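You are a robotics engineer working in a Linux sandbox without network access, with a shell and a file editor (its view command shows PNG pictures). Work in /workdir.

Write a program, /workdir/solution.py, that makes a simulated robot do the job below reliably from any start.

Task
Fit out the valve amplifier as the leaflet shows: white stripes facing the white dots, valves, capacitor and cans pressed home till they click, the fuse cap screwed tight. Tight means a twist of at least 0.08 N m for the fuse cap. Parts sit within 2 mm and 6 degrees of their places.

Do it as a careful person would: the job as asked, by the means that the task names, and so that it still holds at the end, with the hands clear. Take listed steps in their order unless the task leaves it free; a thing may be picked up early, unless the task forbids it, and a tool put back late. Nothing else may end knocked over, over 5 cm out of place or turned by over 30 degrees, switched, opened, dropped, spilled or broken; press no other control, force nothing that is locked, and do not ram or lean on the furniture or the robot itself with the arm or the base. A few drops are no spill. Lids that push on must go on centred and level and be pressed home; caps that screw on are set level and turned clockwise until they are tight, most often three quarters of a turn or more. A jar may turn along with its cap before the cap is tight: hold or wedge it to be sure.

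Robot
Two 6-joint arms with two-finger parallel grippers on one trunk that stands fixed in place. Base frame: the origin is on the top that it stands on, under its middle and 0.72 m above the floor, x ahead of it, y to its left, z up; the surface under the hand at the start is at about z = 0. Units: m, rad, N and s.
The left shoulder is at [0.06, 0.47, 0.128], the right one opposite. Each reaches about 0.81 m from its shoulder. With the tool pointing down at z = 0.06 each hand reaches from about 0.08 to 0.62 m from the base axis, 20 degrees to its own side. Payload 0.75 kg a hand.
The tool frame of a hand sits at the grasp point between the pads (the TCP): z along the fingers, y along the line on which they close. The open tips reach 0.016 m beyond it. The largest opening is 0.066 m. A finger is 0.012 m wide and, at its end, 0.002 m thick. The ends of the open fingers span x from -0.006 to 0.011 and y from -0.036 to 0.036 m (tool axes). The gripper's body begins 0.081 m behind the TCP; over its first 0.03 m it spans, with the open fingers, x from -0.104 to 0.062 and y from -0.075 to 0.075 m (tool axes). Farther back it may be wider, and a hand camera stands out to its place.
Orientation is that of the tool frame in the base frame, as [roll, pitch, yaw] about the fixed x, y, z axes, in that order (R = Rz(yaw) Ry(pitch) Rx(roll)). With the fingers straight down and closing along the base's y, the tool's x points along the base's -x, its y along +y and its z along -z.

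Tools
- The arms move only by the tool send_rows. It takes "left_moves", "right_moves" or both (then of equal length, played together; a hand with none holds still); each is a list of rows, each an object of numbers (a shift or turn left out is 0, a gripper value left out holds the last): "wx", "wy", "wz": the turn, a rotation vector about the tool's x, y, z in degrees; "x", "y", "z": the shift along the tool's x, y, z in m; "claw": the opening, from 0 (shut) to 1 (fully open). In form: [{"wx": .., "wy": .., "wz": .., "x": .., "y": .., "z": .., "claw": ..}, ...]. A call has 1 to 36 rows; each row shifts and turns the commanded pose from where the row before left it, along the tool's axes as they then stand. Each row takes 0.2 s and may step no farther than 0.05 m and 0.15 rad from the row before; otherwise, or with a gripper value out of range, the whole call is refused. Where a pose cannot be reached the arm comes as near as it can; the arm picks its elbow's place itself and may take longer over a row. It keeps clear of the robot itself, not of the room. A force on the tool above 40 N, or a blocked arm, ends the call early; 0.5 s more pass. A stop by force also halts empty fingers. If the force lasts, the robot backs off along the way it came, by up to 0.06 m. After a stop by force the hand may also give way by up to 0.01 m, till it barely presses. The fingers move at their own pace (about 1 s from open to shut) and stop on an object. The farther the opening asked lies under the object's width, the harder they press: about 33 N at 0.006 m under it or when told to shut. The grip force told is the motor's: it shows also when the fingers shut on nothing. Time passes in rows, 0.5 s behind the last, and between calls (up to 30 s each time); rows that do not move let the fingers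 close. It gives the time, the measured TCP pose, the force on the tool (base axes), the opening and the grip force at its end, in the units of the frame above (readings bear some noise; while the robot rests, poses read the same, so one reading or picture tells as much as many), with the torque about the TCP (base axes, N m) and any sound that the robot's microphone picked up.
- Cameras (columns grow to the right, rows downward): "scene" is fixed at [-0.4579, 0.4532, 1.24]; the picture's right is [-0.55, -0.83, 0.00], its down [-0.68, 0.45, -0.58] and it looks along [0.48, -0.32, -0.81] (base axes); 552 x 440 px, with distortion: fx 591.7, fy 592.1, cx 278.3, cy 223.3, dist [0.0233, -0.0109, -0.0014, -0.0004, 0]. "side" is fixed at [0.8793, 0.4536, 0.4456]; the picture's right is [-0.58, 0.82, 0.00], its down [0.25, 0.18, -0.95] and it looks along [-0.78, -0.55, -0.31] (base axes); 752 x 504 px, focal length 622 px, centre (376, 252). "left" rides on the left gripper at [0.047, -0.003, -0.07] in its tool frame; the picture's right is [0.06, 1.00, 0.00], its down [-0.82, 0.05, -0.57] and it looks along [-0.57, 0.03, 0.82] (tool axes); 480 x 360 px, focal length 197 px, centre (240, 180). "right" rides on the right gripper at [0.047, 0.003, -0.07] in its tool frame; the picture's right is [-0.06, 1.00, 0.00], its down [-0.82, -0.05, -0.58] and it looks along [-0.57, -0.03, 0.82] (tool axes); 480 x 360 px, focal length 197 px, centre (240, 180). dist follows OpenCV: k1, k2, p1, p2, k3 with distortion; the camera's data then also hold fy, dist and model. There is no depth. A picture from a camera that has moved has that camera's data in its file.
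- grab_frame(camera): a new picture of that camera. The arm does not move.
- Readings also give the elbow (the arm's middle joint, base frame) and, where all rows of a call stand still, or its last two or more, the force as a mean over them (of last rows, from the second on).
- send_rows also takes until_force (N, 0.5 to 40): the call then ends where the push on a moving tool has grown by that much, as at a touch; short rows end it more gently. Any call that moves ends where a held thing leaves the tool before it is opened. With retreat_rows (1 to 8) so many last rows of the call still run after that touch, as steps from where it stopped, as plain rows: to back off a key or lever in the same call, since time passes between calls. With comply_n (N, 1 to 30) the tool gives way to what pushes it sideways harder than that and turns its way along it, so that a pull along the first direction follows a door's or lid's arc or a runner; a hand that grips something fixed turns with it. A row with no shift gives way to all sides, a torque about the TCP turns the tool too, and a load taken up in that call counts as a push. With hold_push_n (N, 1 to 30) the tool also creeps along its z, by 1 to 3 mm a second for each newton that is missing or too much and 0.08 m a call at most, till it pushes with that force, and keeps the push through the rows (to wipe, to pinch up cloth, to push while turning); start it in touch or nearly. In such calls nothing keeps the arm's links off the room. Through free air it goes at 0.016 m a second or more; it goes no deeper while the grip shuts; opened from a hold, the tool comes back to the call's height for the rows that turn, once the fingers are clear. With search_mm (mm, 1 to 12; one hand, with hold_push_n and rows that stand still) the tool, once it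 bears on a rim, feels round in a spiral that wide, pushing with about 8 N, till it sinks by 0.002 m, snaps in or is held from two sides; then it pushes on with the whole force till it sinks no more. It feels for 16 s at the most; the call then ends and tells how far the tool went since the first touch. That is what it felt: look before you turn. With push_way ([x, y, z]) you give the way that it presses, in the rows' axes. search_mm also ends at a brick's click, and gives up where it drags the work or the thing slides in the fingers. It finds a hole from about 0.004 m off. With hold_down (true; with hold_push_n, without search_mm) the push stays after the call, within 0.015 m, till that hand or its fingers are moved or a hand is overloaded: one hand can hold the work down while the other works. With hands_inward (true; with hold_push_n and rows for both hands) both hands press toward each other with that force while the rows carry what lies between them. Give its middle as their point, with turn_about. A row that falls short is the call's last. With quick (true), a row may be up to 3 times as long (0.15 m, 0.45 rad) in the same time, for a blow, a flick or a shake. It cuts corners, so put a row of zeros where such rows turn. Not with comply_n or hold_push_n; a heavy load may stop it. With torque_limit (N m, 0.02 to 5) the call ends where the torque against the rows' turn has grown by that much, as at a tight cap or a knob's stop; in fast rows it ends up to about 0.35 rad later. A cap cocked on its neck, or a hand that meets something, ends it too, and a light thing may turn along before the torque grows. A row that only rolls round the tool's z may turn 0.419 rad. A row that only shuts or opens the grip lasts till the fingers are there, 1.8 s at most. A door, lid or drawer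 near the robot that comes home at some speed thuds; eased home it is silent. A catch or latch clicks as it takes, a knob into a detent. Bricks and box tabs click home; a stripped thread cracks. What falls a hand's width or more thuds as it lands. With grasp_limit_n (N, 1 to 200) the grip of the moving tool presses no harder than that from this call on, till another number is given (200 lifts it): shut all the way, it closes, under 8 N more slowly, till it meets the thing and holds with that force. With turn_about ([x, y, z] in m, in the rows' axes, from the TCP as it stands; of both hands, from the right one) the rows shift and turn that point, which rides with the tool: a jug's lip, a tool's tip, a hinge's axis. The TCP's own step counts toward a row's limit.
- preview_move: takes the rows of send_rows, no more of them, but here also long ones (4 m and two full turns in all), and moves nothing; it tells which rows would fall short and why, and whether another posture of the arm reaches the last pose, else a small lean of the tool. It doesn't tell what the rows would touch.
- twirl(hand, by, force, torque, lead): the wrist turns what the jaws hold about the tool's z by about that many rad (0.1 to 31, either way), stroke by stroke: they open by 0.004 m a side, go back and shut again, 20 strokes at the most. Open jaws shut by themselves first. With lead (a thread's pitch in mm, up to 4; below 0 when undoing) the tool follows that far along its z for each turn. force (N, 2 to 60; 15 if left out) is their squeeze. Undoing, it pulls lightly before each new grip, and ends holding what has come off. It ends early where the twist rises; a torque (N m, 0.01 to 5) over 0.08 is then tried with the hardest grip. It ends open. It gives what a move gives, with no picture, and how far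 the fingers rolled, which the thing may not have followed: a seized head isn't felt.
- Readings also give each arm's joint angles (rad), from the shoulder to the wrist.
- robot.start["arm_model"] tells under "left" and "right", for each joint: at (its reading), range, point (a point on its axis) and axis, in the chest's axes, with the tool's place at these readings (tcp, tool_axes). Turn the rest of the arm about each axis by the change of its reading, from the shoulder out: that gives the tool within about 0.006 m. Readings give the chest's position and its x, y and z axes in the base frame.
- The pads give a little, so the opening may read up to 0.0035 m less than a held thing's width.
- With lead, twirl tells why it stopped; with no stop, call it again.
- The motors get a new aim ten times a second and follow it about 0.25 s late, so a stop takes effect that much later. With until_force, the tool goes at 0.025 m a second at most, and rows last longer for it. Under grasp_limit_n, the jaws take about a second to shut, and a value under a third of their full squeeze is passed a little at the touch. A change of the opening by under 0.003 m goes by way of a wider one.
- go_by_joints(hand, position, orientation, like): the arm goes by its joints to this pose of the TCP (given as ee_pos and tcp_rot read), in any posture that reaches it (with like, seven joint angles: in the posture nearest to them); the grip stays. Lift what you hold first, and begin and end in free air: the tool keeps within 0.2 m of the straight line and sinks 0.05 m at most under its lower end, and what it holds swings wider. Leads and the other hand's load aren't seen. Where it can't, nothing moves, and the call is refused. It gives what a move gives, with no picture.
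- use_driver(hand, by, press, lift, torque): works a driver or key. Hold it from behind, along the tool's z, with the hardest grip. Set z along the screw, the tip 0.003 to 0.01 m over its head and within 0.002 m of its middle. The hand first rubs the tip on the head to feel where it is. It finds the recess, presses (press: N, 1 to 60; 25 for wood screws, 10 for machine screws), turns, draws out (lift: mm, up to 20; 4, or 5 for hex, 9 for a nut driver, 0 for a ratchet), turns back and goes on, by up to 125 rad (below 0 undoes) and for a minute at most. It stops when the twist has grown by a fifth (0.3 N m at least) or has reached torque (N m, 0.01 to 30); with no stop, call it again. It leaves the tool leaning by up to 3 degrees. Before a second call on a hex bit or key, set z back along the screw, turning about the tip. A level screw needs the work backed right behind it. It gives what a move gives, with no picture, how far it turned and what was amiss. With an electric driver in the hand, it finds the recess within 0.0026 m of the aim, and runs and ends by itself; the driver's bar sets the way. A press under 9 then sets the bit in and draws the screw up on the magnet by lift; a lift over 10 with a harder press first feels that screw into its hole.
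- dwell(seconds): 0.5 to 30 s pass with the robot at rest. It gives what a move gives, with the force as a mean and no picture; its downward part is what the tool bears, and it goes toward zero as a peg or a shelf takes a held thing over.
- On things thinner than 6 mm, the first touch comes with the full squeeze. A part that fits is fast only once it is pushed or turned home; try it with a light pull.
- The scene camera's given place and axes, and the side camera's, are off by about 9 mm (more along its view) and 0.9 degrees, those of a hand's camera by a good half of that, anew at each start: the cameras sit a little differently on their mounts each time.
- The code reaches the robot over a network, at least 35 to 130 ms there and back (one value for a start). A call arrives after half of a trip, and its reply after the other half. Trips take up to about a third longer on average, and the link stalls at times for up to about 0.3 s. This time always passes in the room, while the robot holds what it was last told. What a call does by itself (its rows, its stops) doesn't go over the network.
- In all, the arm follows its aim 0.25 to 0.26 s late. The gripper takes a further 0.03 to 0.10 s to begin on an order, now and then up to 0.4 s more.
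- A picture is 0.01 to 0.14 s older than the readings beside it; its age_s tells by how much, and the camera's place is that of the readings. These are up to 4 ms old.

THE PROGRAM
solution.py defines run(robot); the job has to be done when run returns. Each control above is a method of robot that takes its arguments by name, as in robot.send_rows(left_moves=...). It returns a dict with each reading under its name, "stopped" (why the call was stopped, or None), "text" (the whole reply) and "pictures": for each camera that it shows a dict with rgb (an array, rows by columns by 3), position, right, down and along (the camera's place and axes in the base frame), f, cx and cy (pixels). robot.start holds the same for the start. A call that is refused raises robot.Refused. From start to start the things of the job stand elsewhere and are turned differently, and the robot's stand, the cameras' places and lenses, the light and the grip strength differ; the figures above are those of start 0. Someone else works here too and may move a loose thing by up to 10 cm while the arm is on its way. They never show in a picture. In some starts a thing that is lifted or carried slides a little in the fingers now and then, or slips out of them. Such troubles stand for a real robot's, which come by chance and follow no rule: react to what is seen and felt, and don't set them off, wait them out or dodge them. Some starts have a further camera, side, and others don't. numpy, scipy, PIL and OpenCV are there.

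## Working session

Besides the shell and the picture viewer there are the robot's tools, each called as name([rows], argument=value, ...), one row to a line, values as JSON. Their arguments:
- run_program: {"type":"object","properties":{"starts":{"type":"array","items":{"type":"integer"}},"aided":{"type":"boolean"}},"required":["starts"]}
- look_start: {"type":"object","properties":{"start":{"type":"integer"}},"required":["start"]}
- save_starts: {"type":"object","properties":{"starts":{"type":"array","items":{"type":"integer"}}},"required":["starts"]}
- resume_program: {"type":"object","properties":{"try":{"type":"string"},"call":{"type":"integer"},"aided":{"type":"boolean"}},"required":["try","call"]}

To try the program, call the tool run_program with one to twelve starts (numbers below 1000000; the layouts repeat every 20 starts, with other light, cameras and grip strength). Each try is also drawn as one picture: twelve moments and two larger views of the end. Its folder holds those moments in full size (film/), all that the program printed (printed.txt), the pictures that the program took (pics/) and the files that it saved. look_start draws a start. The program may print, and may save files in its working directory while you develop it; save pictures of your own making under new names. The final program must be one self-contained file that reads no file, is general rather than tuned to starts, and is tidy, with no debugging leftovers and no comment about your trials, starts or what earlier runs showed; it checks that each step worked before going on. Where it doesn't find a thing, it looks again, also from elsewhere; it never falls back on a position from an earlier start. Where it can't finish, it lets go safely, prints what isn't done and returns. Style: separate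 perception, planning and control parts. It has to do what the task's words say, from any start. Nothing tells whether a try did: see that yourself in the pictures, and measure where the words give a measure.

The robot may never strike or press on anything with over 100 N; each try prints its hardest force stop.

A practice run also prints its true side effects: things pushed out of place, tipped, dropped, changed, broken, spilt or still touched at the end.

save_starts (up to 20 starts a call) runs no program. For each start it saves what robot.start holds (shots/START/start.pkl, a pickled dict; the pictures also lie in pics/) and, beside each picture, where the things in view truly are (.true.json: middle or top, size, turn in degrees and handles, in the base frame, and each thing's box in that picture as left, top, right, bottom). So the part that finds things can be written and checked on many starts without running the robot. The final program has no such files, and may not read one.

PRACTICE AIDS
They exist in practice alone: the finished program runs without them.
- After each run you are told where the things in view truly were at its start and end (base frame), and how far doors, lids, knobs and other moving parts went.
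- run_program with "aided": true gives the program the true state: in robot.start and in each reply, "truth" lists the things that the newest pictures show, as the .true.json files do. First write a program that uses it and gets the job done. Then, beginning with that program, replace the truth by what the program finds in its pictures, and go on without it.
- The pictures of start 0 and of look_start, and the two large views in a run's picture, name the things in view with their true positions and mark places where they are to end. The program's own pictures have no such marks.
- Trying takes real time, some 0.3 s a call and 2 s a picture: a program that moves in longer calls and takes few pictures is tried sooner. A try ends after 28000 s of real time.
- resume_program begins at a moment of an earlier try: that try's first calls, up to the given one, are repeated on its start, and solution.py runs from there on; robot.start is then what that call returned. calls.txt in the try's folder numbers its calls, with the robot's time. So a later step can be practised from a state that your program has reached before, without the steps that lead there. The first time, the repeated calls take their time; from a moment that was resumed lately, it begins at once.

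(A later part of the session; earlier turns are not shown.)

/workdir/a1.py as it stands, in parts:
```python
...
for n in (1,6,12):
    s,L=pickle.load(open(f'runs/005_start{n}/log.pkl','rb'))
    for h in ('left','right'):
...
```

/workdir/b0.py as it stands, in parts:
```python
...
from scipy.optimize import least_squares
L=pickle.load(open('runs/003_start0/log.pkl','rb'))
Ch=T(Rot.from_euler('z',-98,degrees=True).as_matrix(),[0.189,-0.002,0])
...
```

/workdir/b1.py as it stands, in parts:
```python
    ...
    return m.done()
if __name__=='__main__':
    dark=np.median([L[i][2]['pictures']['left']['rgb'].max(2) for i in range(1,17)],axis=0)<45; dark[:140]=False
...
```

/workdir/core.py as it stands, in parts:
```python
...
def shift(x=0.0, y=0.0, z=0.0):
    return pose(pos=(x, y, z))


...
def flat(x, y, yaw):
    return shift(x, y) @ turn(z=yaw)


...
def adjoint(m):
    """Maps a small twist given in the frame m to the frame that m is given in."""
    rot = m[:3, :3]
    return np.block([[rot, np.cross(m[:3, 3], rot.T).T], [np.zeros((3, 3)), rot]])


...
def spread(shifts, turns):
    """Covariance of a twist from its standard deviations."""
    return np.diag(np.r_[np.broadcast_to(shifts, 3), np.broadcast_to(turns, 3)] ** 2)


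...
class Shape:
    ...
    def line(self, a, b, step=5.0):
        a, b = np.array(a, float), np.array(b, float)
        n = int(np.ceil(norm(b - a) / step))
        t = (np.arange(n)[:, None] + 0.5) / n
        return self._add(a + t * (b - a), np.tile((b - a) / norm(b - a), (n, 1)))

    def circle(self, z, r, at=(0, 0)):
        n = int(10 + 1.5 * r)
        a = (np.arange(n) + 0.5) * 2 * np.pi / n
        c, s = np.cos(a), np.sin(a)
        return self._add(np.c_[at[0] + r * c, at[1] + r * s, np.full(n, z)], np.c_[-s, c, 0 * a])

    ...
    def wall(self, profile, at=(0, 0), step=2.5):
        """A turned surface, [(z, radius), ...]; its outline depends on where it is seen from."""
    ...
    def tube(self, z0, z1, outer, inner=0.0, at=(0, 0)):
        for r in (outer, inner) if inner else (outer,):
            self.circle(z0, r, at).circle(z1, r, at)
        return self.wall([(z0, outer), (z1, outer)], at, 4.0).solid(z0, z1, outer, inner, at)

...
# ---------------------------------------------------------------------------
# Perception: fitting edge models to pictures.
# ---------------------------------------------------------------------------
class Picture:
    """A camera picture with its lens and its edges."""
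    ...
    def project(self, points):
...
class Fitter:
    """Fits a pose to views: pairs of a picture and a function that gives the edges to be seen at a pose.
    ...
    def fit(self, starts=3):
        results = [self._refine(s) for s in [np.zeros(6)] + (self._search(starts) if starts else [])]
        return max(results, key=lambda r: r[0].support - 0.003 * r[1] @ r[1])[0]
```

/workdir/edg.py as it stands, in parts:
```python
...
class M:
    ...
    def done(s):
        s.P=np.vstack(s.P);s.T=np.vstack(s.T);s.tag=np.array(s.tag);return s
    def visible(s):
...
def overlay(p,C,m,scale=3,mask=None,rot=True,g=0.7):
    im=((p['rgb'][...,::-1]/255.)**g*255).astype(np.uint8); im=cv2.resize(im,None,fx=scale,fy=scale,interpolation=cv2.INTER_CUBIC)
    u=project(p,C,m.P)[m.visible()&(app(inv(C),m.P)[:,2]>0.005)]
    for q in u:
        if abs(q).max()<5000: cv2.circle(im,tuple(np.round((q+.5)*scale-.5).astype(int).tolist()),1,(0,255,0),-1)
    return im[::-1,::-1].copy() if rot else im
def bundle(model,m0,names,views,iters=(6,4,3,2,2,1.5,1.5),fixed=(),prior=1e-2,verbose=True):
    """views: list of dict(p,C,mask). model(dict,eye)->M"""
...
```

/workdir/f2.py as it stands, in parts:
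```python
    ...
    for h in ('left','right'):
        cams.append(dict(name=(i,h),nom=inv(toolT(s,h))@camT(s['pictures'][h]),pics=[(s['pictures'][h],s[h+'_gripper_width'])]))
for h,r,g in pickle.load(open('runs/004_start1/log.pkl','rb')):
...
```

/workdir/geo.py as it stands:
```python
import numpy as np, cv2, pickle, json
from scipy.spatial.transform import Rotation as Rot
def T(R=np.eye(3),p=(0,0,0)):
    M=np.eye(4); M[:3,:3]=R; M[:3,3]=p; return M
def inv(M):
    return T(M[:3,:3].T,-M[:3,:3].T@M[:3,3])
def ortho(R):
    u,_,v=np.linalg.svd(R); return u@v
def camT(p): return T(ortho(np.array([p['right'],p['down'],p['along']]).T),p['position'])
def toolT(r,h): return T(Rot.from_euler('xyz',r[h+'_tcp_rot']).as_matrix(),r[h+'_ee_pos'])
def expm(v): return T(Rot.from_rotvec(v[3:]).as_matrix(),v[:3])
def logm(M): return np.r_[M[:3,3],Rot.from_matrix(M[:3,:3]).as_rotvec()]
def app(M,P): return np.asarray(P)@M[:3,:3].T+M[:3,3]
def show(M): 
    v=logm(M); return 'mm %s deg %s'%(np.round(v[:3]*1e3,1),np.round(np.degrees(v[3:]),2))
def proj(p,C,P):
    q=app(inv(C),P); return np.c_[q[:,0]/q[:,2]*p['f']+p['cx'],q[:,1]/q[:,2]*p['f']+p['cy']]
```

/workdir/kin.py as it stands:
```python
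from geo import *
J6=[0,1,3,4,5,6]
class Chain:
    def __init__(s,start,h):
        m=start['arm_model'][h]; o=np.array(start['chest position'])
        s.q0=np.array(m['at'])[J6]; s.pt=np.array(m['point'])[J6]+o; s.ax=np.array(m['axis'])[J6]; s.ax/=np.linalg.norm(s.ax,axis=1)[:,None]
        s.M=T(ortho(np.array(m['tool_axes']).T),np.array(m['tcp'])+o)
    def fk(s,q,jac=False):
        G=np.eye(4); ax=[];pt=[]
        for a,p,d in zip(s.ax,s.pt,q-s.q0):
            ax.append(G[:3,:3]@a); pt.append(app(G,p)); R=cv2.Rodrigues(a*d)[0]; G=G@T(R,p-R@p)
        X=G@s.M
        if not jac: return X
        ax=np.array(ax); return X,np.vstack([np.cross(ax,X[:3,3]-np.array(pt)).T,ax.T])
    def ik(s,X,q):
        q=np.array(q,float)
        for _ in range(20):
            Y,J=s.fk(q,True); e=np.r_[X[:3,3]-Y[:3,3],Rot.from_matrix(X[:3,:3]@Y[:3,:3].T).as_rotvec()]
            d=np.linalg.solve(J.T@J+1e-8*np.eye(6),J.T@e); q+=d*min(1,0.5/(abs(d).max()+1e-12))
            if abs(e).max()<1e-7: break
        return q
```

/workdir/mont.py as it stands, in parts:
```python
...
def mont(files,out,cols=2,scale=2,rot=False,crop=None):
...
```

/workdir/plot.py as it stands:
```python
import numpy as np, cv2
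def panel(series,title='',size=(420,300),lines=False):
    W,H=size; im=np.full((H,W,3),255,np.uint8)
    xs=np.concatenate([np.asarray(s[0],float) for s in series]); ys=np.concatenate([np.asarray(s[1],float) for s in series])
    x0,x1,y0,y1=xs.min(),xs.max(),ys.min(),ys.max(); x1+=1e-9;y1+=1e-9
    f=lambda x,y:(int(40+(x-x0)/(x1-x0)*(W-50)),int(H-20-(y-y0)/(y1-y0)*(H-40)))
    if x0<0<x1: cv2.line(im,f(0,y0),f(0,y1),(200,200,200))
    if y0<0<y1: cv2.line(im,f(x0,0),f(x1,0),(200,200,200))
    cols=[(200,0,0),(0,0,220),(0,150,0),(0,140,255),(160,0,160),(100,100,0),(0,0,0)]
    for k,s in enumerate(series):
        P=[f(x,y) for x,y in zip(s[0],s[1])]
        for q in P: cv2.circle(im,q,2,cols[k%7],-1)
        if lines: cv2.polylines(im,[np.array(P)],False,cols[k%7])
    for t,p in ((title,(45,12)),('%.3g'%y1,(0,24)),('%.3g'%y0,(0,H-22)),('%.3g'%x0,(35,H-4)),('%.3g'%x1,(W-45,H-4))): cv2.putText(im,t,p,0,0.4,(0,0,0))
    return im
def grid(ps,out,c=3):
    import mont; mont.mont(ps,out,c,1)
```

```bash
cd /workdir; cat > b2.py <<'E'
import core as K, mont, sys, glob
from edg import *
FS=dict(a=(8.98,.25,16.04),b=(-.84,-.1,15.18),f=(-19.09,4.96,-35),o=(14.43,13.54,-12))
mounts={c['name']:c['C'] for c in pickle.load(open('f3.pkl','rb'))}
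def fmask(p,mount,w):
    mask=np.zeros((360,480),np.uint8)
    for sg in (1,-1):
        P={k:(np.array(v)*1e-3+[0,w/2,0])*[1,sg,1] for k,v in FS.items()}; U={k:project(p,mount,[v])[0] for k,v in P.items()}
        cv2.fillPoly(mask,[np.array([U['a'],U['b'],U['b']+8*(U['f']-U['b']),U['a']+12*(U['o']-U['a'])]).astype(np.int32)],1)
    return cv2.dilate(mask,np.ones((7,7)))>0
def frames(truth):
    o={}
    for t in truth:
        for k,n in (('C','chassis'),('L','large valve'),('S','small valve')):
            if n in t['name']: o[k]=K.flat(t['centre'][0],t['centre'][1],np.radians(t['yaw']))
    return o
def allviews():
    V=[]; s=pickle.load(open('shots/0/start.pkl','rb')); F=frames(json.load(open('shots/0/pics/000_scene.true.json'))['things'])
    for h,r,g in pickle.load(open('runs/003_start0/log.pkl','rb')): V.append(dict(n=0,h=h,r=r,p=g['pictures'][h],F=F,s=s))
    for n in (1,6,12):
        s,L=pickle.load(open(f'runs/005_start{n}/log.pkl','rb')); F=frames(s['truth'])
        for l in L:
            if l['g'] is not None: V.append(dict(n=n,h=l['h'],r=l['r'],p=l['g'],F=F,s=s))
    for v in V:
        v['mount']=mounts[v['n'],v['h']]; v['tool']=toolT(v['r'],v['h']); v['mask']=fmask(v['p'],v['mount'],v['r'][v['h']+'_gripper_width'])
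    return V
mm=lambda **k:{a:b*1e-3 for a,b in k.items()}
SH={'C':mm(H=50,bx=-56,bp=56,by=40.5,bh=12,bro=17.8,bri=11.4,dy=16.5,dr=4.1,wx=0,wp=56,wy=-38,wh=10,wro=12.5,wri=7.5,cx=-64,cy=-38,ch=12.5,cro=21.3,cri=19,fx=-126,fy=-38,fh=21,fro=7.5,fri=4.5,fh0=10.5,fr0=12,ex=158.5,ey=79),
'L':mm(H=8,ex=85,ey=105,u=40,v=68,hr=16.5,hh=20,br=16.5,bh=42,cr=17.5,ch=67,cr2=14,cb0=55,cb1=58,kr=12.2,kh=35,tr=8.5,tri=4.5,th=23,fr=3.15,fh=41,dz=87,dr=15.5,rdz=96,rdr=13),
'S':mm(H=8,ex=75,ey=105,u=34,v=66,hr=12,hh=17,cr=14,ch=72,ci=6,sr=15.5,sh=18,dz=53,dr=10.2,dz2=59)}
def chassis(s,eye):
    m=M(eye); H=s['H']
    for i in range(3):
        m.tube(s['bx']+i*s['bp'],s['by'],H,H+s['bh'],s['bro'],s['bri'],tag='b'); m.circle(s['bx']+i*s['bp'],s['dy'],H,s['dr'],16,'d')
        m.tube(s['wx']+i*s['wp'],s['wy'],H,H+s['wh'],s['wro'],s['wri'],tag='w')
    m.tube(s['cx'],s['cy'],H,H+s['ch'],s['cro'],s['cri'],48,tag='c')
    m.tube(s['fx'],s['fy'],H,H+s['fh0'],s['fr0'],tag='f'); m.tube(s['fx'],s['fy'],H+s['fh0'],H+s['fh'],s['fro'],s['fri'],20,tag='n',foot=False)
    rect(m,s,H); m.boxes+=[((-.157,0,H),(-.092,.078,.116)),((.092,0,H),(.157,.078,.11)),((-.158,-.078,0),(.158,.078,H-.002))]
    return m.done()
def rect(m,s,H):
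    c=np.array([[-1,-1],[1,-1],[1,1],[-1,1]])*[s['ex'],s['ey']]
    for i in range(4): m.line([*c[i],H],[*c[(i+1)%4],H],40,'e')
def large(s,eye):
    m=M(eye); H=s['H']; u,v=s['u'],s['v']; rect(m,s,H)
    for x,y,k in ((-u,v,'r'),(u,v,''),(-u,0,'')):
        m.circle(x,y,H,s['hr']); m.tubes.append((x,y,H,s['hh'],s['hr'],0)); m.tube(x,y,s['hh'],s['bh'],s['br']); m.wall(x,y,H,s['bh'],s['br'],8)
        m.circle(x,y,s[k+'dz'],s[k+'dr']); m.tubes+=[(x,y,s['bh'],s[k+'dz'],.010,0),(x,y,s[k+'dz'],s[k+'dz']+.008,s[k+'dr'],0)]
    m.tube(u,0,H,s['ch'],s['cr']); m.wall(u,0,H,s['ch'],s['cr'],16); m.circle(u,0,s['cb0'],s['cr']); m.circle(u,0,s['cb1'],s['cr']); m.circle(u,0,s['ch'],s['cr2'])
    m.tube(-u,-v,H,s['kh'],s['kr']); m.wall(-u,-v,H,s['kh'],s['kr'],8)
    m.tube(u,-v,H,s['th'],s['tr'],s['tri'],20,foot=False); m.circle(u,-v,H,s['tr'],20); m.wall(u,-v,H,s['th'],s['tr'],4); m.tube(u,-v,H,s['fh'],s['fr'],0,12,foot=False); m.wall(u,-v,s['th'],s['fh'],s['fr'],6)
    return m.done()
def small(s,eye):
    m=M(eye); H=s['H']; u=s['u']; rect(m,s,H)
    for y in (-s['v'],0,s['v']):
        m.tube(-u,y,H,s['hh'],s['hr']); m.tube(-u,y,s['dz'],s['dz2'],s['dr']); m.wall(-u,y,s['dz'],s['dz2'],s['dr'],3); m.tubes.append((-u,y,H,s['dz'],.008,0))
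        m.tube(u,y,s['sh'],s['ch'],s['cr'],s['ci'],foot=False); m.wall(u,y,s['sh']+.004,s['ch'],s['cr'],14); m.circle(u,y,H,s['sr']); m.wall(u,y,H,s['sh'],s['sr'],3); m.tubes.append((u,y,H,s['sh'],s['sr'],0))
    return m.done()
MOD=dict(C=chassis,L=large,S=small)
def acquire(v,k):
    pic=K.Picture(v['p']); pic.blocked=v['mask']; C=inv(v['F'][k])@v['tool']@v['mount']
    def edges(where):
        m=MOD[k](SH[k],inv(where)[:3,3]); ok=m.visible(); return m.P[ok],m.T[ok]
    A=K.adjoint(inv(v['F'][k])@v['tool']@K.shift(z=-.1)); f=K.Fitter([(pic,edges)],inv(C),A@K.spread(6e-3,2*K.DEG)@A.T).fit()
    return f
if __name__=='__main__':
    V=allviews()
    for v in V:
        v['fit']={}
        for k in 'CLS':
            c=project(v['p'],v['tool']@v['mount'],[v['F'][k][:3,3]+[0,0,.03]])[0]
            if 90<c[0]<390 and 20<c[1]<260: v['fit'][k]=acquire(v,k)
    print(' '.join('%s%s:%.2f/%d'%(v['n'],k,f.support,f.count) for v in V[:60] for k,f in v['fit'].items()))
    for v in V: v['p'].pop('_f',None)
    pickle.dump(V,open('b2.pkl','wb'))
E
time python3 b2.py
cat > b3.py <<'E'
from b2 import *
V=pickle.load(open('b2.pkl','rb')); out=[]
for k,fixed in (('C',('H','bp','by','bx')),('L',('H','ex')),('S',('H','ex'))):
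    views=[dict(p=v['p'],C=inv(v['fit'][k].pose),mask=v['mask'],v=v) for v in V if k in v['fit'] and v['fit'][k].support>0.4]
    views=[v for v in views if v['v']['n']==0]+[v for v in views if v['v']['n']!=0][::(4 if k=='C' else 2)]
    names=list(SH[k]); m=bundle(MOD[k],list(SH[k].values()),names,views,iters=(4,3,3,2,2,2,1.5,1.5),fixed=fixed,prior=2e-3); print(len(views))
    if k!='C':
        for v in views[1:3]: out.append(overlay(v['p'],v['C'],MOD[k](dict(zip(names,m)),v['C'][:3,3]),3)[:900,300:1200])
mont.mont(out,'v/a.png',2,1)
E
time python3 b3.py
```

```text
0S:0.63/501 0C:0.76/898 0C:0.76/648 0C:0.71/522 0L:0.73/267 0C:0.72/407 0C:0.72/582 0C:0.66/415 0C:0.81/722 0L:0.64/518 0L:0.68/637 0L:0.56/507 0L:0.63/393 0L:0.56/514 0L:0.68/584 0L:0.65/591 0L:0.68/312 0L:0.64/337 0S:0.63/753 0S:0.61/650 0S:0.60/627 0S:0.57/570 0S:0.66/636 0C:0.69/853 0C:0.70/410 1C:0.79/653 1C:0.79/651 1C:0.78/642 1C:0.82/381 1L:0.76/439 1C:0.82/369 1L:0.76/439 1C:0.81/395 1L:0.75/456 1C:0.77/682 1L:0.69/431 1C:0.77/663 1L:0.68/439 1C:0.78/736 1L:0.68/430 1C:0.78/616 1L:0.73/239 1C:0.76/590 1L:0.72/276 1C:0.76/606 1L:0.73/252 1C:0.80/579 1C:0.80/581 1C:0.81/584 1L:0.74/572 1L:0.73/570 1L:0.73/574 1L:0.76/474 1L:0.77/416 1L:0.76/479 1L:0.72/640 1L:0.71/628 1L:0.71/634 1C:0.79/703 1S:0.83/136 1C:0.79/709 1S:0.84/136 1C:0.74/716 1S:0.87/122 1C:0.77/808 1C:0.77/761 1C:0.79/786 1C:0.67/613 1S:0.73/350 1C:0.71/648 1S:0.74/346 1C:0.74/626 1S:0.74/367 1C:0.72/484 1S:0.70/592 1C:0.69/456
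H=50.00(0.00) bx=-56.00(0.00) bp=56.00(0.00) by=40.50(0.00) bh=12.07(0.03) bro=17.75(0.01) bri=11.32(0.01) dy=16.68(0.03) dr=4.11(0.02) wx=-0.03(0.02) wp=56.05(0.02) wy=-37.51(0.02) wh=10.21(0.04) wro=12.47(0.01) wri=7.39(0.01) cx=-64.01(0.02) cy=-37.54(0.03) ch=12.26(0.05) cro=21.23(0.01) cri=19.12(0.01) fx=-126.28(0.05) fy=-37.57(0.03) fh=19.88(0.07) fro=6.82(0.03) fri=4.60(0.02) fh0=10.68(0.07) fr0=11.89(0.02) ex=158.49(0.06) ey=78.13(0.04) median res 0.2448725476861
32
H=8.00(0.00) ex=85.00(0.00) ey=105.16(0.03) u=40.22(0.01) v=68.50(0.02) hr=15.56(0.02) hh=20.50(0.07) br=16.29(0.01) bh=40.17(0.05) cr=17.27(0.01) ch=65.87(0.06) cr2=14.04(0.02) cb0=51.86(0.09) cb1=56.56(0.09) kr=11.80(0.01) kh=33.76(0.05) tr=8.93(0.02) tri=4.77(0.02) th=22.40(0.06) fr=2.67(0.02) fh=40.44(0.09) dz=86.20(0.07) dr=14.71(0.04) rdz=92.57(0.11) rdr=12.57(0.07) median res 0.21596784889698029
38
H=8.00(0.00) ex=75.00(0.00) ey=105.16(0.03) u=34.13(0.01) v=66.48(0.02) hr=12.10(0.02) hh=15.45(0.08) cr=13.73(0.01) ch=71.47(0.05) ci=5.61(0.01) sr=15.92(0.02) sh=18.00(1.00) dz=53.65(0.07) dr=10.25(0.02) dz2=58.21(0.07) median res 0.2216985523700714
30
real	2m58.263s
user	2m48.651s
sys	0m6.074s

real	2m9.878s
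user	1m59.348s
sys	0m1.357s
```

View /workdir/v/a.png

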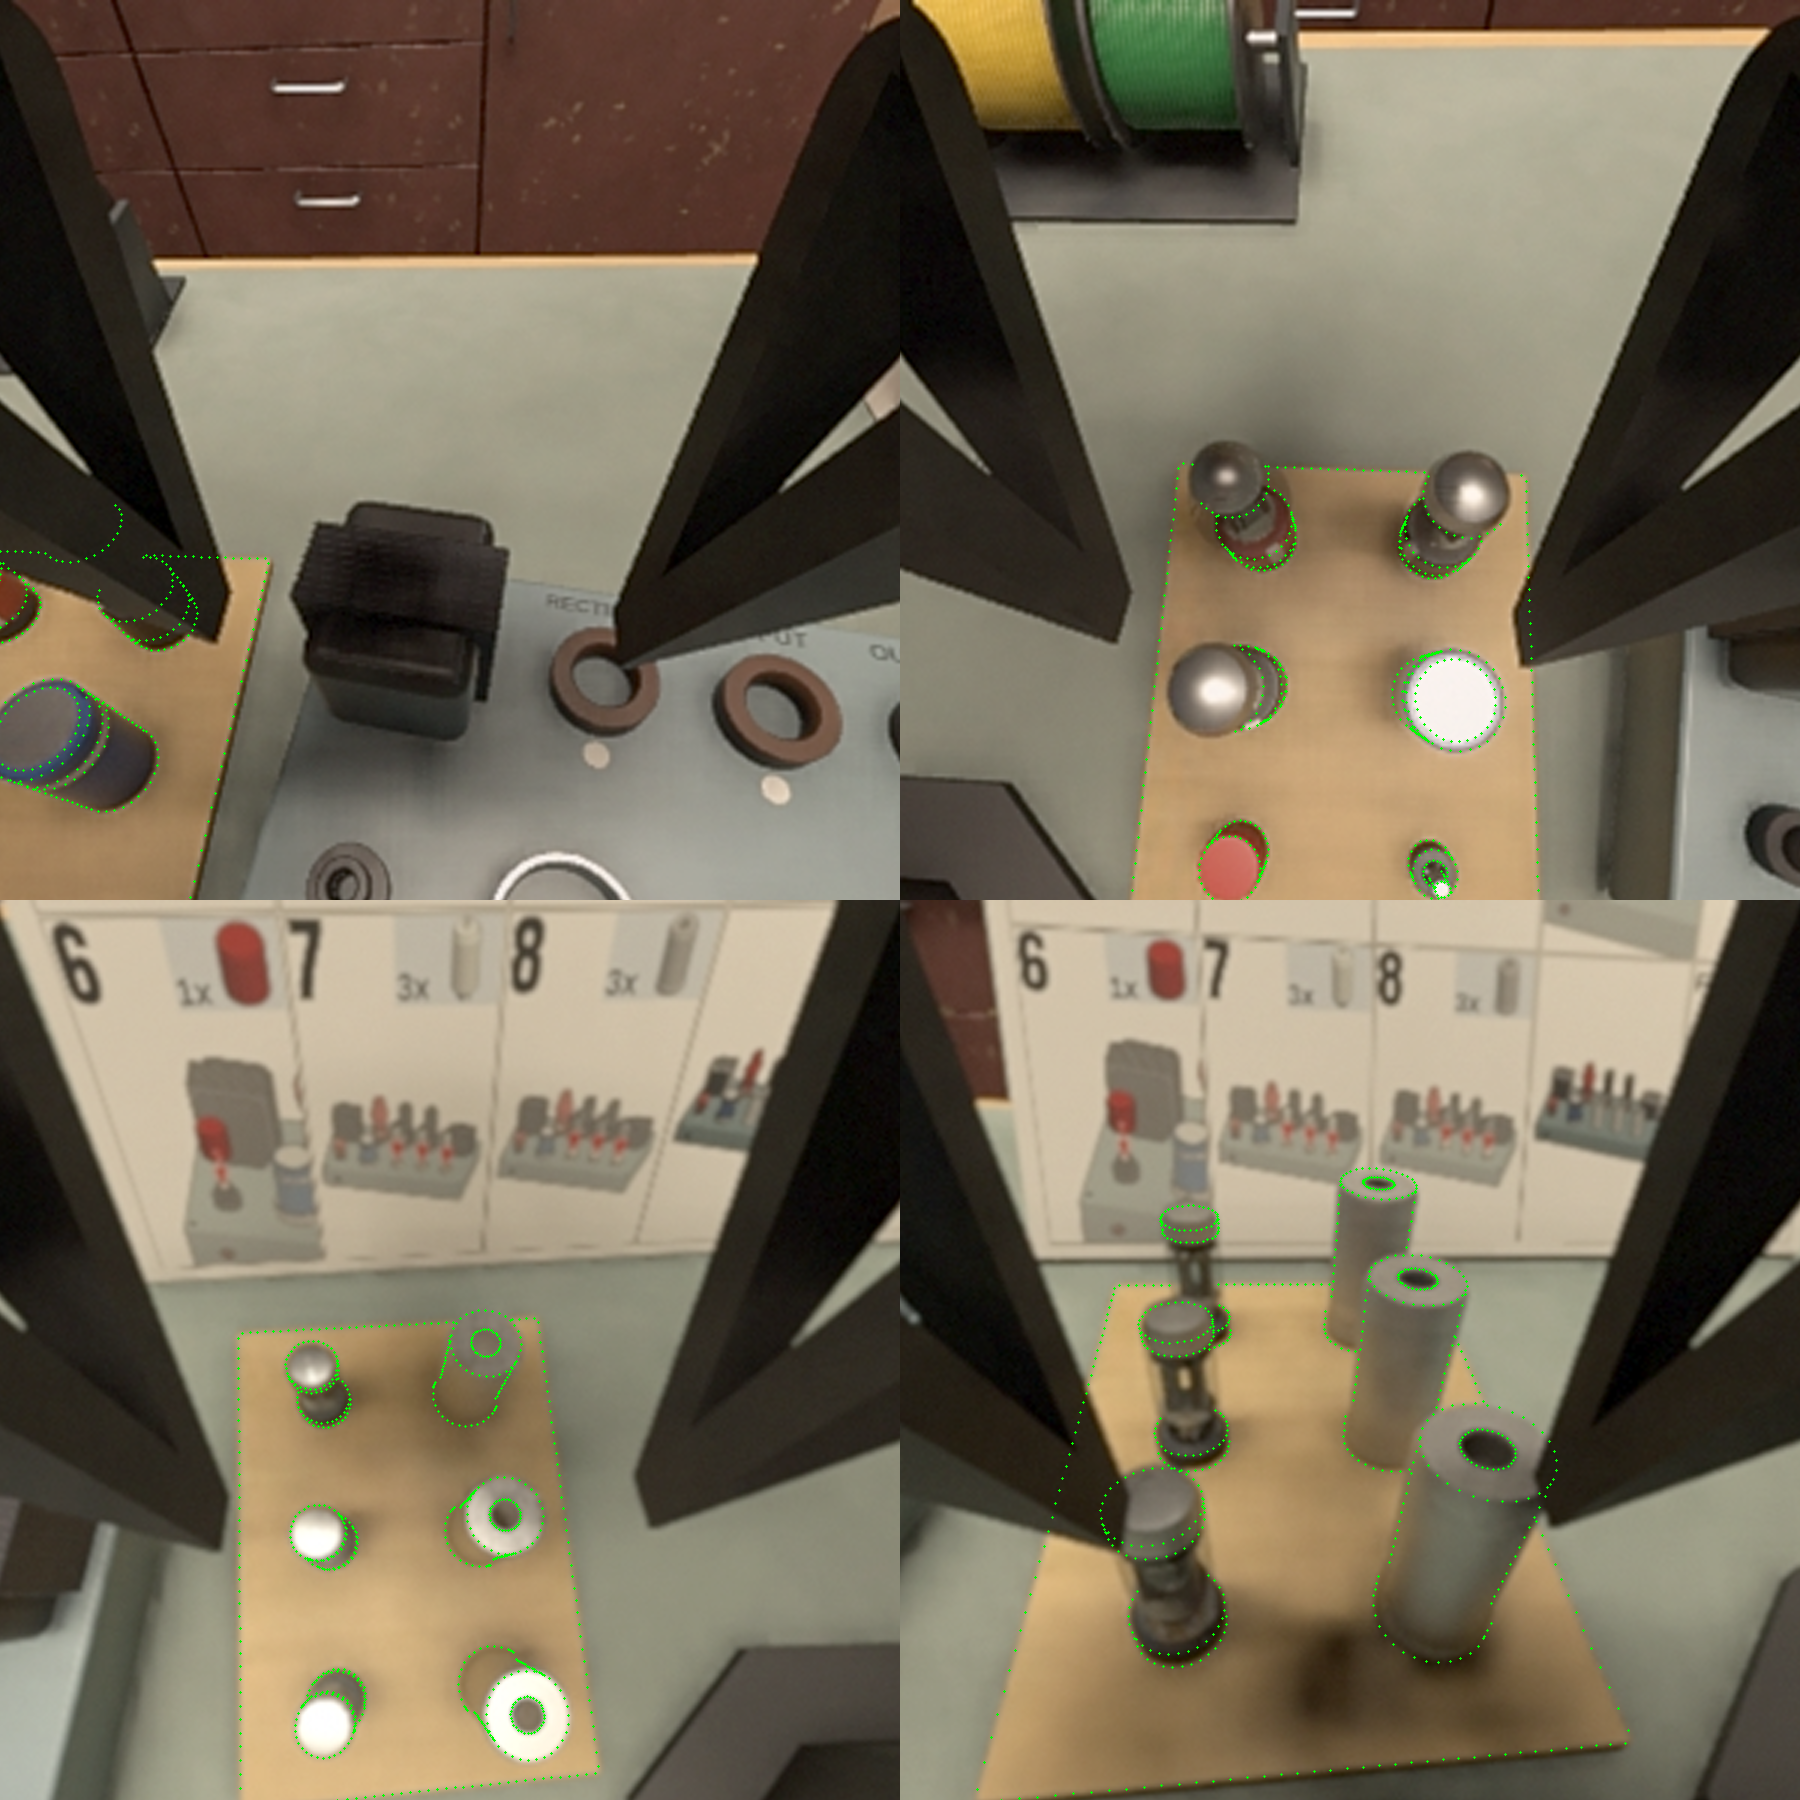

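```bash
cd /workdir; cat > a3.py <<'E'
from b2 import *
from kin import *
from plot import *
np.set_printoptions(linewidth=200,suppress=True,precision=1)
V=pickle.load(open('b2.pkl','rb')); D={}
for v in V:
    est={k:v['F'][k]@K.shift(z=0 if k=='C' else .001)@inv(f.pose) for k,f in v['fit'].items() if f.support>0.6 and f.count>380}
    if len(est)==2 and v['n']==1: a,b=est.values(); print(list(est),show(T(a[:3,:3]@b[:3,:3].T,a[:3,3]-b[:3,3])))
    if not est: continue
    k=max(est,key=lambda k:v['fit'][k].count); X=est[k]@inv(v['mount']); c=Chain(v['s'],v['h']); q=c.ik(v['tool'],np.array(v['r'][v['h']+'_joint angles'])[J6])
    d=c.ik(X,q)-q; _,J=c.fk(q,True)
    D.setdefault((v['n'],v['h']),[]).append((q,d,k,logm(T(X[:3,:3]@v['tool'][:3,:3].T,X[:3,3]-v['tool'][:3,3])),J))
for key in ((0,'left'),(1,'left'),(6,'right')):
    print(key)
    for q,d,k,e,J in D[key]: print('  ',k,np.degrees(q),d*1e3,e[:3]*1e3,np.degrees(e[3:]))
for key,L in D.items(): print(key,np.mean([l[1] for l in L],0)*1e3,np.std([l[1] for l in L],0)*1e3)
pickle.dump(D,open('a3.pkl','wb'))
E
python3 a3.py
```

```text
['C', 'L'] mm [ 0.6 -0.8 -8.5] deg [0.2 0.4 0.4]
['C', 'L'] mm [ 1.  -0.5 -8.6] deg [0.2 0.5 0.4]
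['C', 'L'] mm [ -0.4  -0.6 -10.1] deg [ 0.5 -0.3  0.5]
['C', 'L'] mm [ -1.3  -0.8 -10.5] deg [ 0.6 -0.5  0.5]
['C', 'L'] mm [ -0.8  -0.8 -10.2] deg [ 0.5 -0.3  0.5]
['C', 'S'] mm [ 1.4  1.1 -5.6] deg [-0.5  0.3  0.1]
['C', 'S'] mm [ 2.1  1.1 -6.3] deg [-0.5  0.5  0.2]
(0, 'left')
   C [ 65.1  40.4  29.6  20.3 118.1  73.5] [-19.1  -1.7  28.3   3.1   4.2 -25.7] [ 7.   6.  -5.9] [ 1.   0.9 -0.4]
   C [60.9 20.2 80.5 17.5 91.4 59.4] [-16.4  14.3   1.1   1.9  17.9 -15.1] [ 4.4  5.3 -5.3] [ 1.2  1.1 -0.1]
   C [70.  17.8 87.2  1.  76.9 72.7] [-14.6  10.    8.8  -3.2   8.3  -9.2] [ 5.   6.4 -6.7] [1.5 0.4 0.3]
   C [78.8 15.5 95.3  0.3 70.2 78.8] [-20.4   9.4  12.6   2.2   6.2 -21.9] [ 6.7  7.  -7.3] [ 1.5  0.5 -0. ]
   C [80.5 30.9 72.9  0.1 78.2 80.5] [-17.6   7.9  13.6   1.7   6.6 -17. ] [ 7.2  6.8 -7.6] [1.6 0.4 0.1]
   C [67.5 33.4 67.4  9.  84.2 66.5] [-18.1  10.8   5.9   4.7  11.  -16.8] [ 5.9  6.3 -6.5] [1.2 0.9 0. ]
   C [69.1  8.6 86.6  0.2 86.1 69. ] [-15.5   9.9   8.6   0.4  12.3 -12.2] [ 4.2  5.8 -6.3] [1.6 0.7 0.2]
   L [ 38.8  -8.6 108.6  12.2  96.7  38.3] [-18.1  13.2 -13.7   3.9  31.1 -19. ] [1.7 3.7 1.9] [ 0.4  1.5 -0.3]
   L [ 65.  -28.5 149.1   0.2  59.9  64.9] [-45.   16.2 -10.7   7.7  34.7 -44.6] [3.6 6.3 0.2] [1.8 1.4 0.2]
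   L [ 64.8 -26.3 129.7  -0.2  77.9  64.6] [-40.2   9.8  -7.4  10.3  29.3 -44.2] [4.  6.  0.3] [ 1.3  1.4 -0.1]
   L [ 53.9 -21.3 127.4  -0.2  74.8  53.9] [-32.   11.   -7.6   9.4  25.7 -38. ] [ 2.8  5.6 -0.2] [ 1.   1.5 -0.2]
(1, 'left')
   C [ 73.5  33.2  53.9  -1.9 101.2  44.1] [-12.7 -10.5  33.   34.4 -27.3 -19.2] [-0.9  0.9 -4.8] [-0.9  2.  -0.5]
   C [ 73.3  34.2  52.9  -1.8 101.7  44.3] [-12.8  -9.6  31.3  34.8 -25.6 -18.4] [-0.9  0.9 -4.6] [-0.8  2.  -0.4]
   C [ 73.4  34.1  54.3  -2.4 101.4  43.9] [-12.9 -10.1  31.5  34.6 -26.6 -17.6] [-0.8  0.9 -4.6] [-0.9  2.  -0.3]
   L [71.7  8.9 90.   0.9 92.9 47.4] [-15.7 -12.7   0.7  35.5   2.8 -26. ] [-1.7  0.7  4.7] [-1.3  2.  -0.3]
   L [71.7  8.4 90.3  0.2 92.6 48.3] [-14.6 -11.6   1.4  33.3   2.2 -25.1] [-1.7  0.7  4. ] [-1.2  1.9 -0.3]
   L [71.4  8.3 90.1  0.1 92.1 47.6] [-12.6 -13.3   2.1  32.3   1.4 -21.8] [-2.2  0.7  4.4] [-1.2  1.8 -0.2]
   C [64.5  7.4 91.3 12.6 83.7 89.9] [-10.   -2.8  19.6  30.2 -19.7 -18.2] [-1.8 -0.6 -3.4] [-1.1  1.4  0.1]
   C [64.4  7.1 92.4 12.5 83.5 89.4] [ -9.3  -2.2  19.4  30.1 -19.1 -17.9] [-2.1 -0.6 -3.6] [-1.   1.4  0.1]
   C [64.6  6.8 91.7 13.8 82.4 89.8] [ -9.1  -1.5  17.4  30.1 -17.1 -19.2] [-1.9 -0.8 -3.1] [-1.   1.4 -0. ]
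   C [71.8 16.5 80.1  6.  93.5 75.9] [ -7.7  -2.4  18.7  28.2 -19.3 -15.7] [-2.5 -0.4 -4. ] [-0.8  1.6 -0.1]
   C [71.6 17.2 79.4  5.  94.5 77. ] [ -7.4  -4.6  21.6  27.9 -21.4 -15.7] [-2.7 -0.1 -4. ] [-0.9  1.5 -0.1]
   C [71.3 17.4 79.7  5.8 93.  75.5] [ -8.4  -1.5  17.5  28.6 -17.9 -14.5] [-2.3 -0.4 -4. ] [-0.8  1.6  0. ]
   C [75.2 13.2 81.6  1.9 94.6 53.7] [-12.9  -1.   14.7  35.3 -14.9 -17.7] [-2.  -0.3 -3.7] [-0.7  2.1 -0. ]
   C [74.9 12.8 81.9  1.9 93.3 53.8] [-12.6  -2.5  16.4  34.4 -15.3 -17.7] [-2.   0.1 -3.6] [-0.7  2.  -0.1]
   C [75.7 12.6 82.4  1.4 94.5 53.2] [-13.1   1.3  11.   35.5 -11.2 -15.5] [-1.9 -0.5 -3.5] [-0.5  2.1  0.1]
   L [ 50.2  -9.  111.7  -1.2  85.   21.1] [-18.1  -1.8  -2.9  31.5   4.9 -31.2] [-1.1 -0.6  1.4] [-1.3  1.5 -0.3]
   L [ 50.2  -8.6 111.8  -1.5  84.8  21. ] [-16.6  -3.6  -1.5  30.9   4.6 -31.5] [-1.6 -0.4  1.5] [-1.3  1.5 -0.4]
   L [ 51.1  -9.1 111.   -1.6  85.6  21.6] [-19.3  -3.7  -1.7  32.5   4.4 -33.4] [-1.3 -0.2  1.5] [-1.3  1.6 -0.4]
   L [ 32.4 -17.1 122.2  12.1  87.4  49.8] [-17.9  -1.1  -2.7  27.5   8.  -27.8] [-0.6 -1.4  2.4] [-1.7  0.9 -0.2]
   L [ 32.  -17.4 122.8  11.4  88.9  50. ] [-16.4  -1.4  -2.5  26.    6.8 -28.2] [-0.6 -1.6  2.3] [-1.7  0.8 -0.3]
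   L [ 32.1 -17.2 122.8  12.4  86.7  49. ] [-18.1   0.1  -3.5  28.5   7.5 -27.4] [-0.3 -1.7  2.4] [-1.7  0.9 -0.1]
   L [ 47.3 -13.1 118.    4.3  76.2  62.6] [-20.5  -4.   -1.5  34.3   4.4 -34.7] [-0.8 -0.6  2.1] [-1.5  1.3 -0.3]
   L [ 47.2 -12.9 118.3   2.8  75.7  63.1] [-20.2  -5.7   0.1  34.1   2.9 -35.2] [-1.  -0.4  2. ] [-1.5  1.2 -0.3]
   L [ 46.6 -12.4 117.7   3.9  77.4  62.2] [-19.8  -4.5  -1.   32.3   3.6 -33.7] [-0.7 -0.5  2. ] [-1.5  1.2 -0.3]
(6, 'right')
   C [58.5 19.2 73.4 14.6 87.9 79.3] [ -9.3  22.5 -12.7 -11.3  32.8 -20.9] [ 4.2 -5.3 -6.8] [-2.1  0.6  1.1]
   C [58.6 19.5 72.5 14.7 87.6 80.3] [ -9.1  21.2  -9.9 -11.   32.  -23.9] [ 3.9 -5.6 -7.2] [-2.1  0.6  1.3]
   C [58.  19.5 72.8 14.2 87.3 78.8] [ -9.5  21.4 -10.4 -10.6  30.8 -23.9] [ 4.1 -5.4 -7.1] [-2.   0.6  1.2]
   C [64.8 31.9 55.8  6.5 97.8 69.6] [ -3.6  16.5  -6.5 -19.4  26.8 -16.4] [ 3.6 -5.5 -6.1] [-2.2 -0.1  0.8]
   C [64.8 32.5 55.7  5.  98.1 70. ] [ -5.2  18.8  -9.5 -17.4  28.9 -16.9] [ 4.  -5.5 -6.1] [-2.3  0.1  0.8]
   C [65.1 32.5 55.3  5.9 98.1 69.9] [ -3.5  17.4  -7.7 -20.9  27.8 -16. ] [ 3.9 -5.6 -6.1] [-2.3 -0.1  0.8]
   C [59.2 17.1 79.1  5.4 87.8 73.9] [ -4.3  21.8 -13.2 -20.8  30.1 -13.6] [ 4.  -4.9 -5.5] [-2.4  0.2  0.8]
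   C [59.4 16.2 78.9  6.  88.4 74.3] [ -8.   22.9 -14.1 -15.5  32.4 -16.8] [ 4.5 -5.1 -5.5] [-2.3  0.5  0.8]
   C [59.6 15.6 80.   5.3 88.  74.2] [ -6.6  22.4 -12.9 -17.1  31.  -16. ] [ 4.2 -5.  -5.6] [-2.4  0.4  0.8]
   S [ 56.   28.2  62.8   5.1 104.6  35.3] [ -4.3  26.3 -42.3 -14.9  59.3  -7. ] [ 3.  -4.5  1.9] [-2.4  0.8  0.4]
   S [ 56.   29.8  62.6   5.5 104.5  35.6] [ -2.2  29.3 -45.5 -16.5  61.7  -5.6] [ 2.7 -3.9  1.4] [-2.6  0.7  0.5]
   S [ 55.5  28.2  62.6   4.8 104.7  35.6] [ -4.1  28.7 -45.3 -15.2  61.1  -7.5] [ 3.1 -4.2  1.6] [-2.5  0.8  0.4]
   C [ 60.3  53.8  14.5  13.7 112.9  71.8] [-10.9 -19.5  69.9  -6.7  -4.6 -28. ] [ 3.3 -8.5 -8.6] [-2.1  0.9  0.7]
   C [ 59.9  46.2  31.3  12.4 104.3  69.6] [-11.3  37.7 -43.7  -0.3  51.1 -17.1] [ 4.4 -5.9 -7.7] [-2.   1.1  0.9]
   C [ 60.4  46.   33.4  13.  103.7  69.3] [-10.1  37.3 -43.3  -3.5  51.7 -16.2] [ 4.3 -5.9 -7.5] [-2.1  1.   0.9]
   S [ 34.1  -9.6 110.    0.7  89.9   9.3] [ -4.5  27.5 -32.3 -17.4  50.6  -7.2] [ 2.4 -4.   2.9] [-2.2  1.7  0.3]
   S [ 34.3  -9.9 110.7   0.5  89.2   8.6] [ -5.2  29.2 -33.7 -16.6  52.   -7.8] [ 2.5 -4.   2.8] [-2.2  1.8  0.3]
   S [ 33.7  -9.7 110.2   0.1  89.2   9.1] [ -5.2  27.8 -33.  -16.8  50.4  -8.4] [ 2.6 -4.   3. ] [-2.1  1.7  0.3]
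   S [ 33.3  -6.8 111.4   5.5  92.5  12.3] [ -4.   27.2 -32.1 -18.1  51.6  -6.3] [ 2.4 -4.   3.3] [-2.1  1.8  0.6]
   S [ 32.9  -6.1 111.4   5.4  92.5  13. ] [ -2.1  27.9 -33.1 -18.7  51.5  -5.6] [ 2.4 -3.6  3.3] [-2.1  1.7  0.7]
   S [ 33.3  -6.5 111.8   5.   93.1  12.7] [ -3.3  27.2 -32.7 -18.   52.7  -6.3] [ 2.3 -3.8  3.7] [-2.1  1.8  0.6]
   S [ 35.7 -14.5 115.2  17.7  86.8  51.6] [ -4.9  28.7 -31.7 -15.6  51.8  -6.4] [ 1.9 -3.7  1.9] [-2.   1.7  1.1]
   S [ 35.5 -15.1 115.4  17.8  86.7  53.1] [ -5.5  28.6 -31.6 -14.4  51.3  -6.9] [ 1.9 -3.6  1.9] [-1.9  1.7  1.1]
   S [ 36.1 -13.8 115.9  17.1  86.5  52.7] [ -5.2  29.7 -32.8 -15.1  51.5  -5.3] [ 2.3 -3.4  2. ] [-2.   1.7  1. ]
(0, 'right') [-19.3  15.7 -15.7  -5.2  40.1 -38.9] [10.3  4.8  9.7  3.5  8.5  8.8]
(0, 'left') [-23.4  10.1   3.6   3.8  17.  -24. ] [10.1  4.4 12.1  3.8 10.7 12.1]
(1, 'left') [-14.1  -4.6  10.   31.8  -7.6 -23.5] [ 4.1  4.2 12.1  2.9 12.6  6.9]
(1, 'right') [  5.2  12.5  -1.8 -19.5   7.9 -42.7] [ 4.9  4.4 14.1  7.4 12.4  6.4]
(6, 'left') [-13.6   6.7  -0.6  10.2   8.7 -32.7] [4.2 4.8 7.9 4.7 7.5 8.8]
(6, 'right') [ -5.9  24.1 -22.5 -14.7  42.3 -12.8] [ 2.7 10.5 23.3  5.  15.1  6.8]
(12, 'left') [ 24.5   0.3  10.1 -36.1 -35.7 -11.6] [ 3.8  5.4  9.6  4.8 12.5  3.9]
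(12, 'right') [ 28.    1.5  14.6 -47.2 -37.3  -4.3] [ 3.9  9.8 22.   4.3 18.8  6.4]
```

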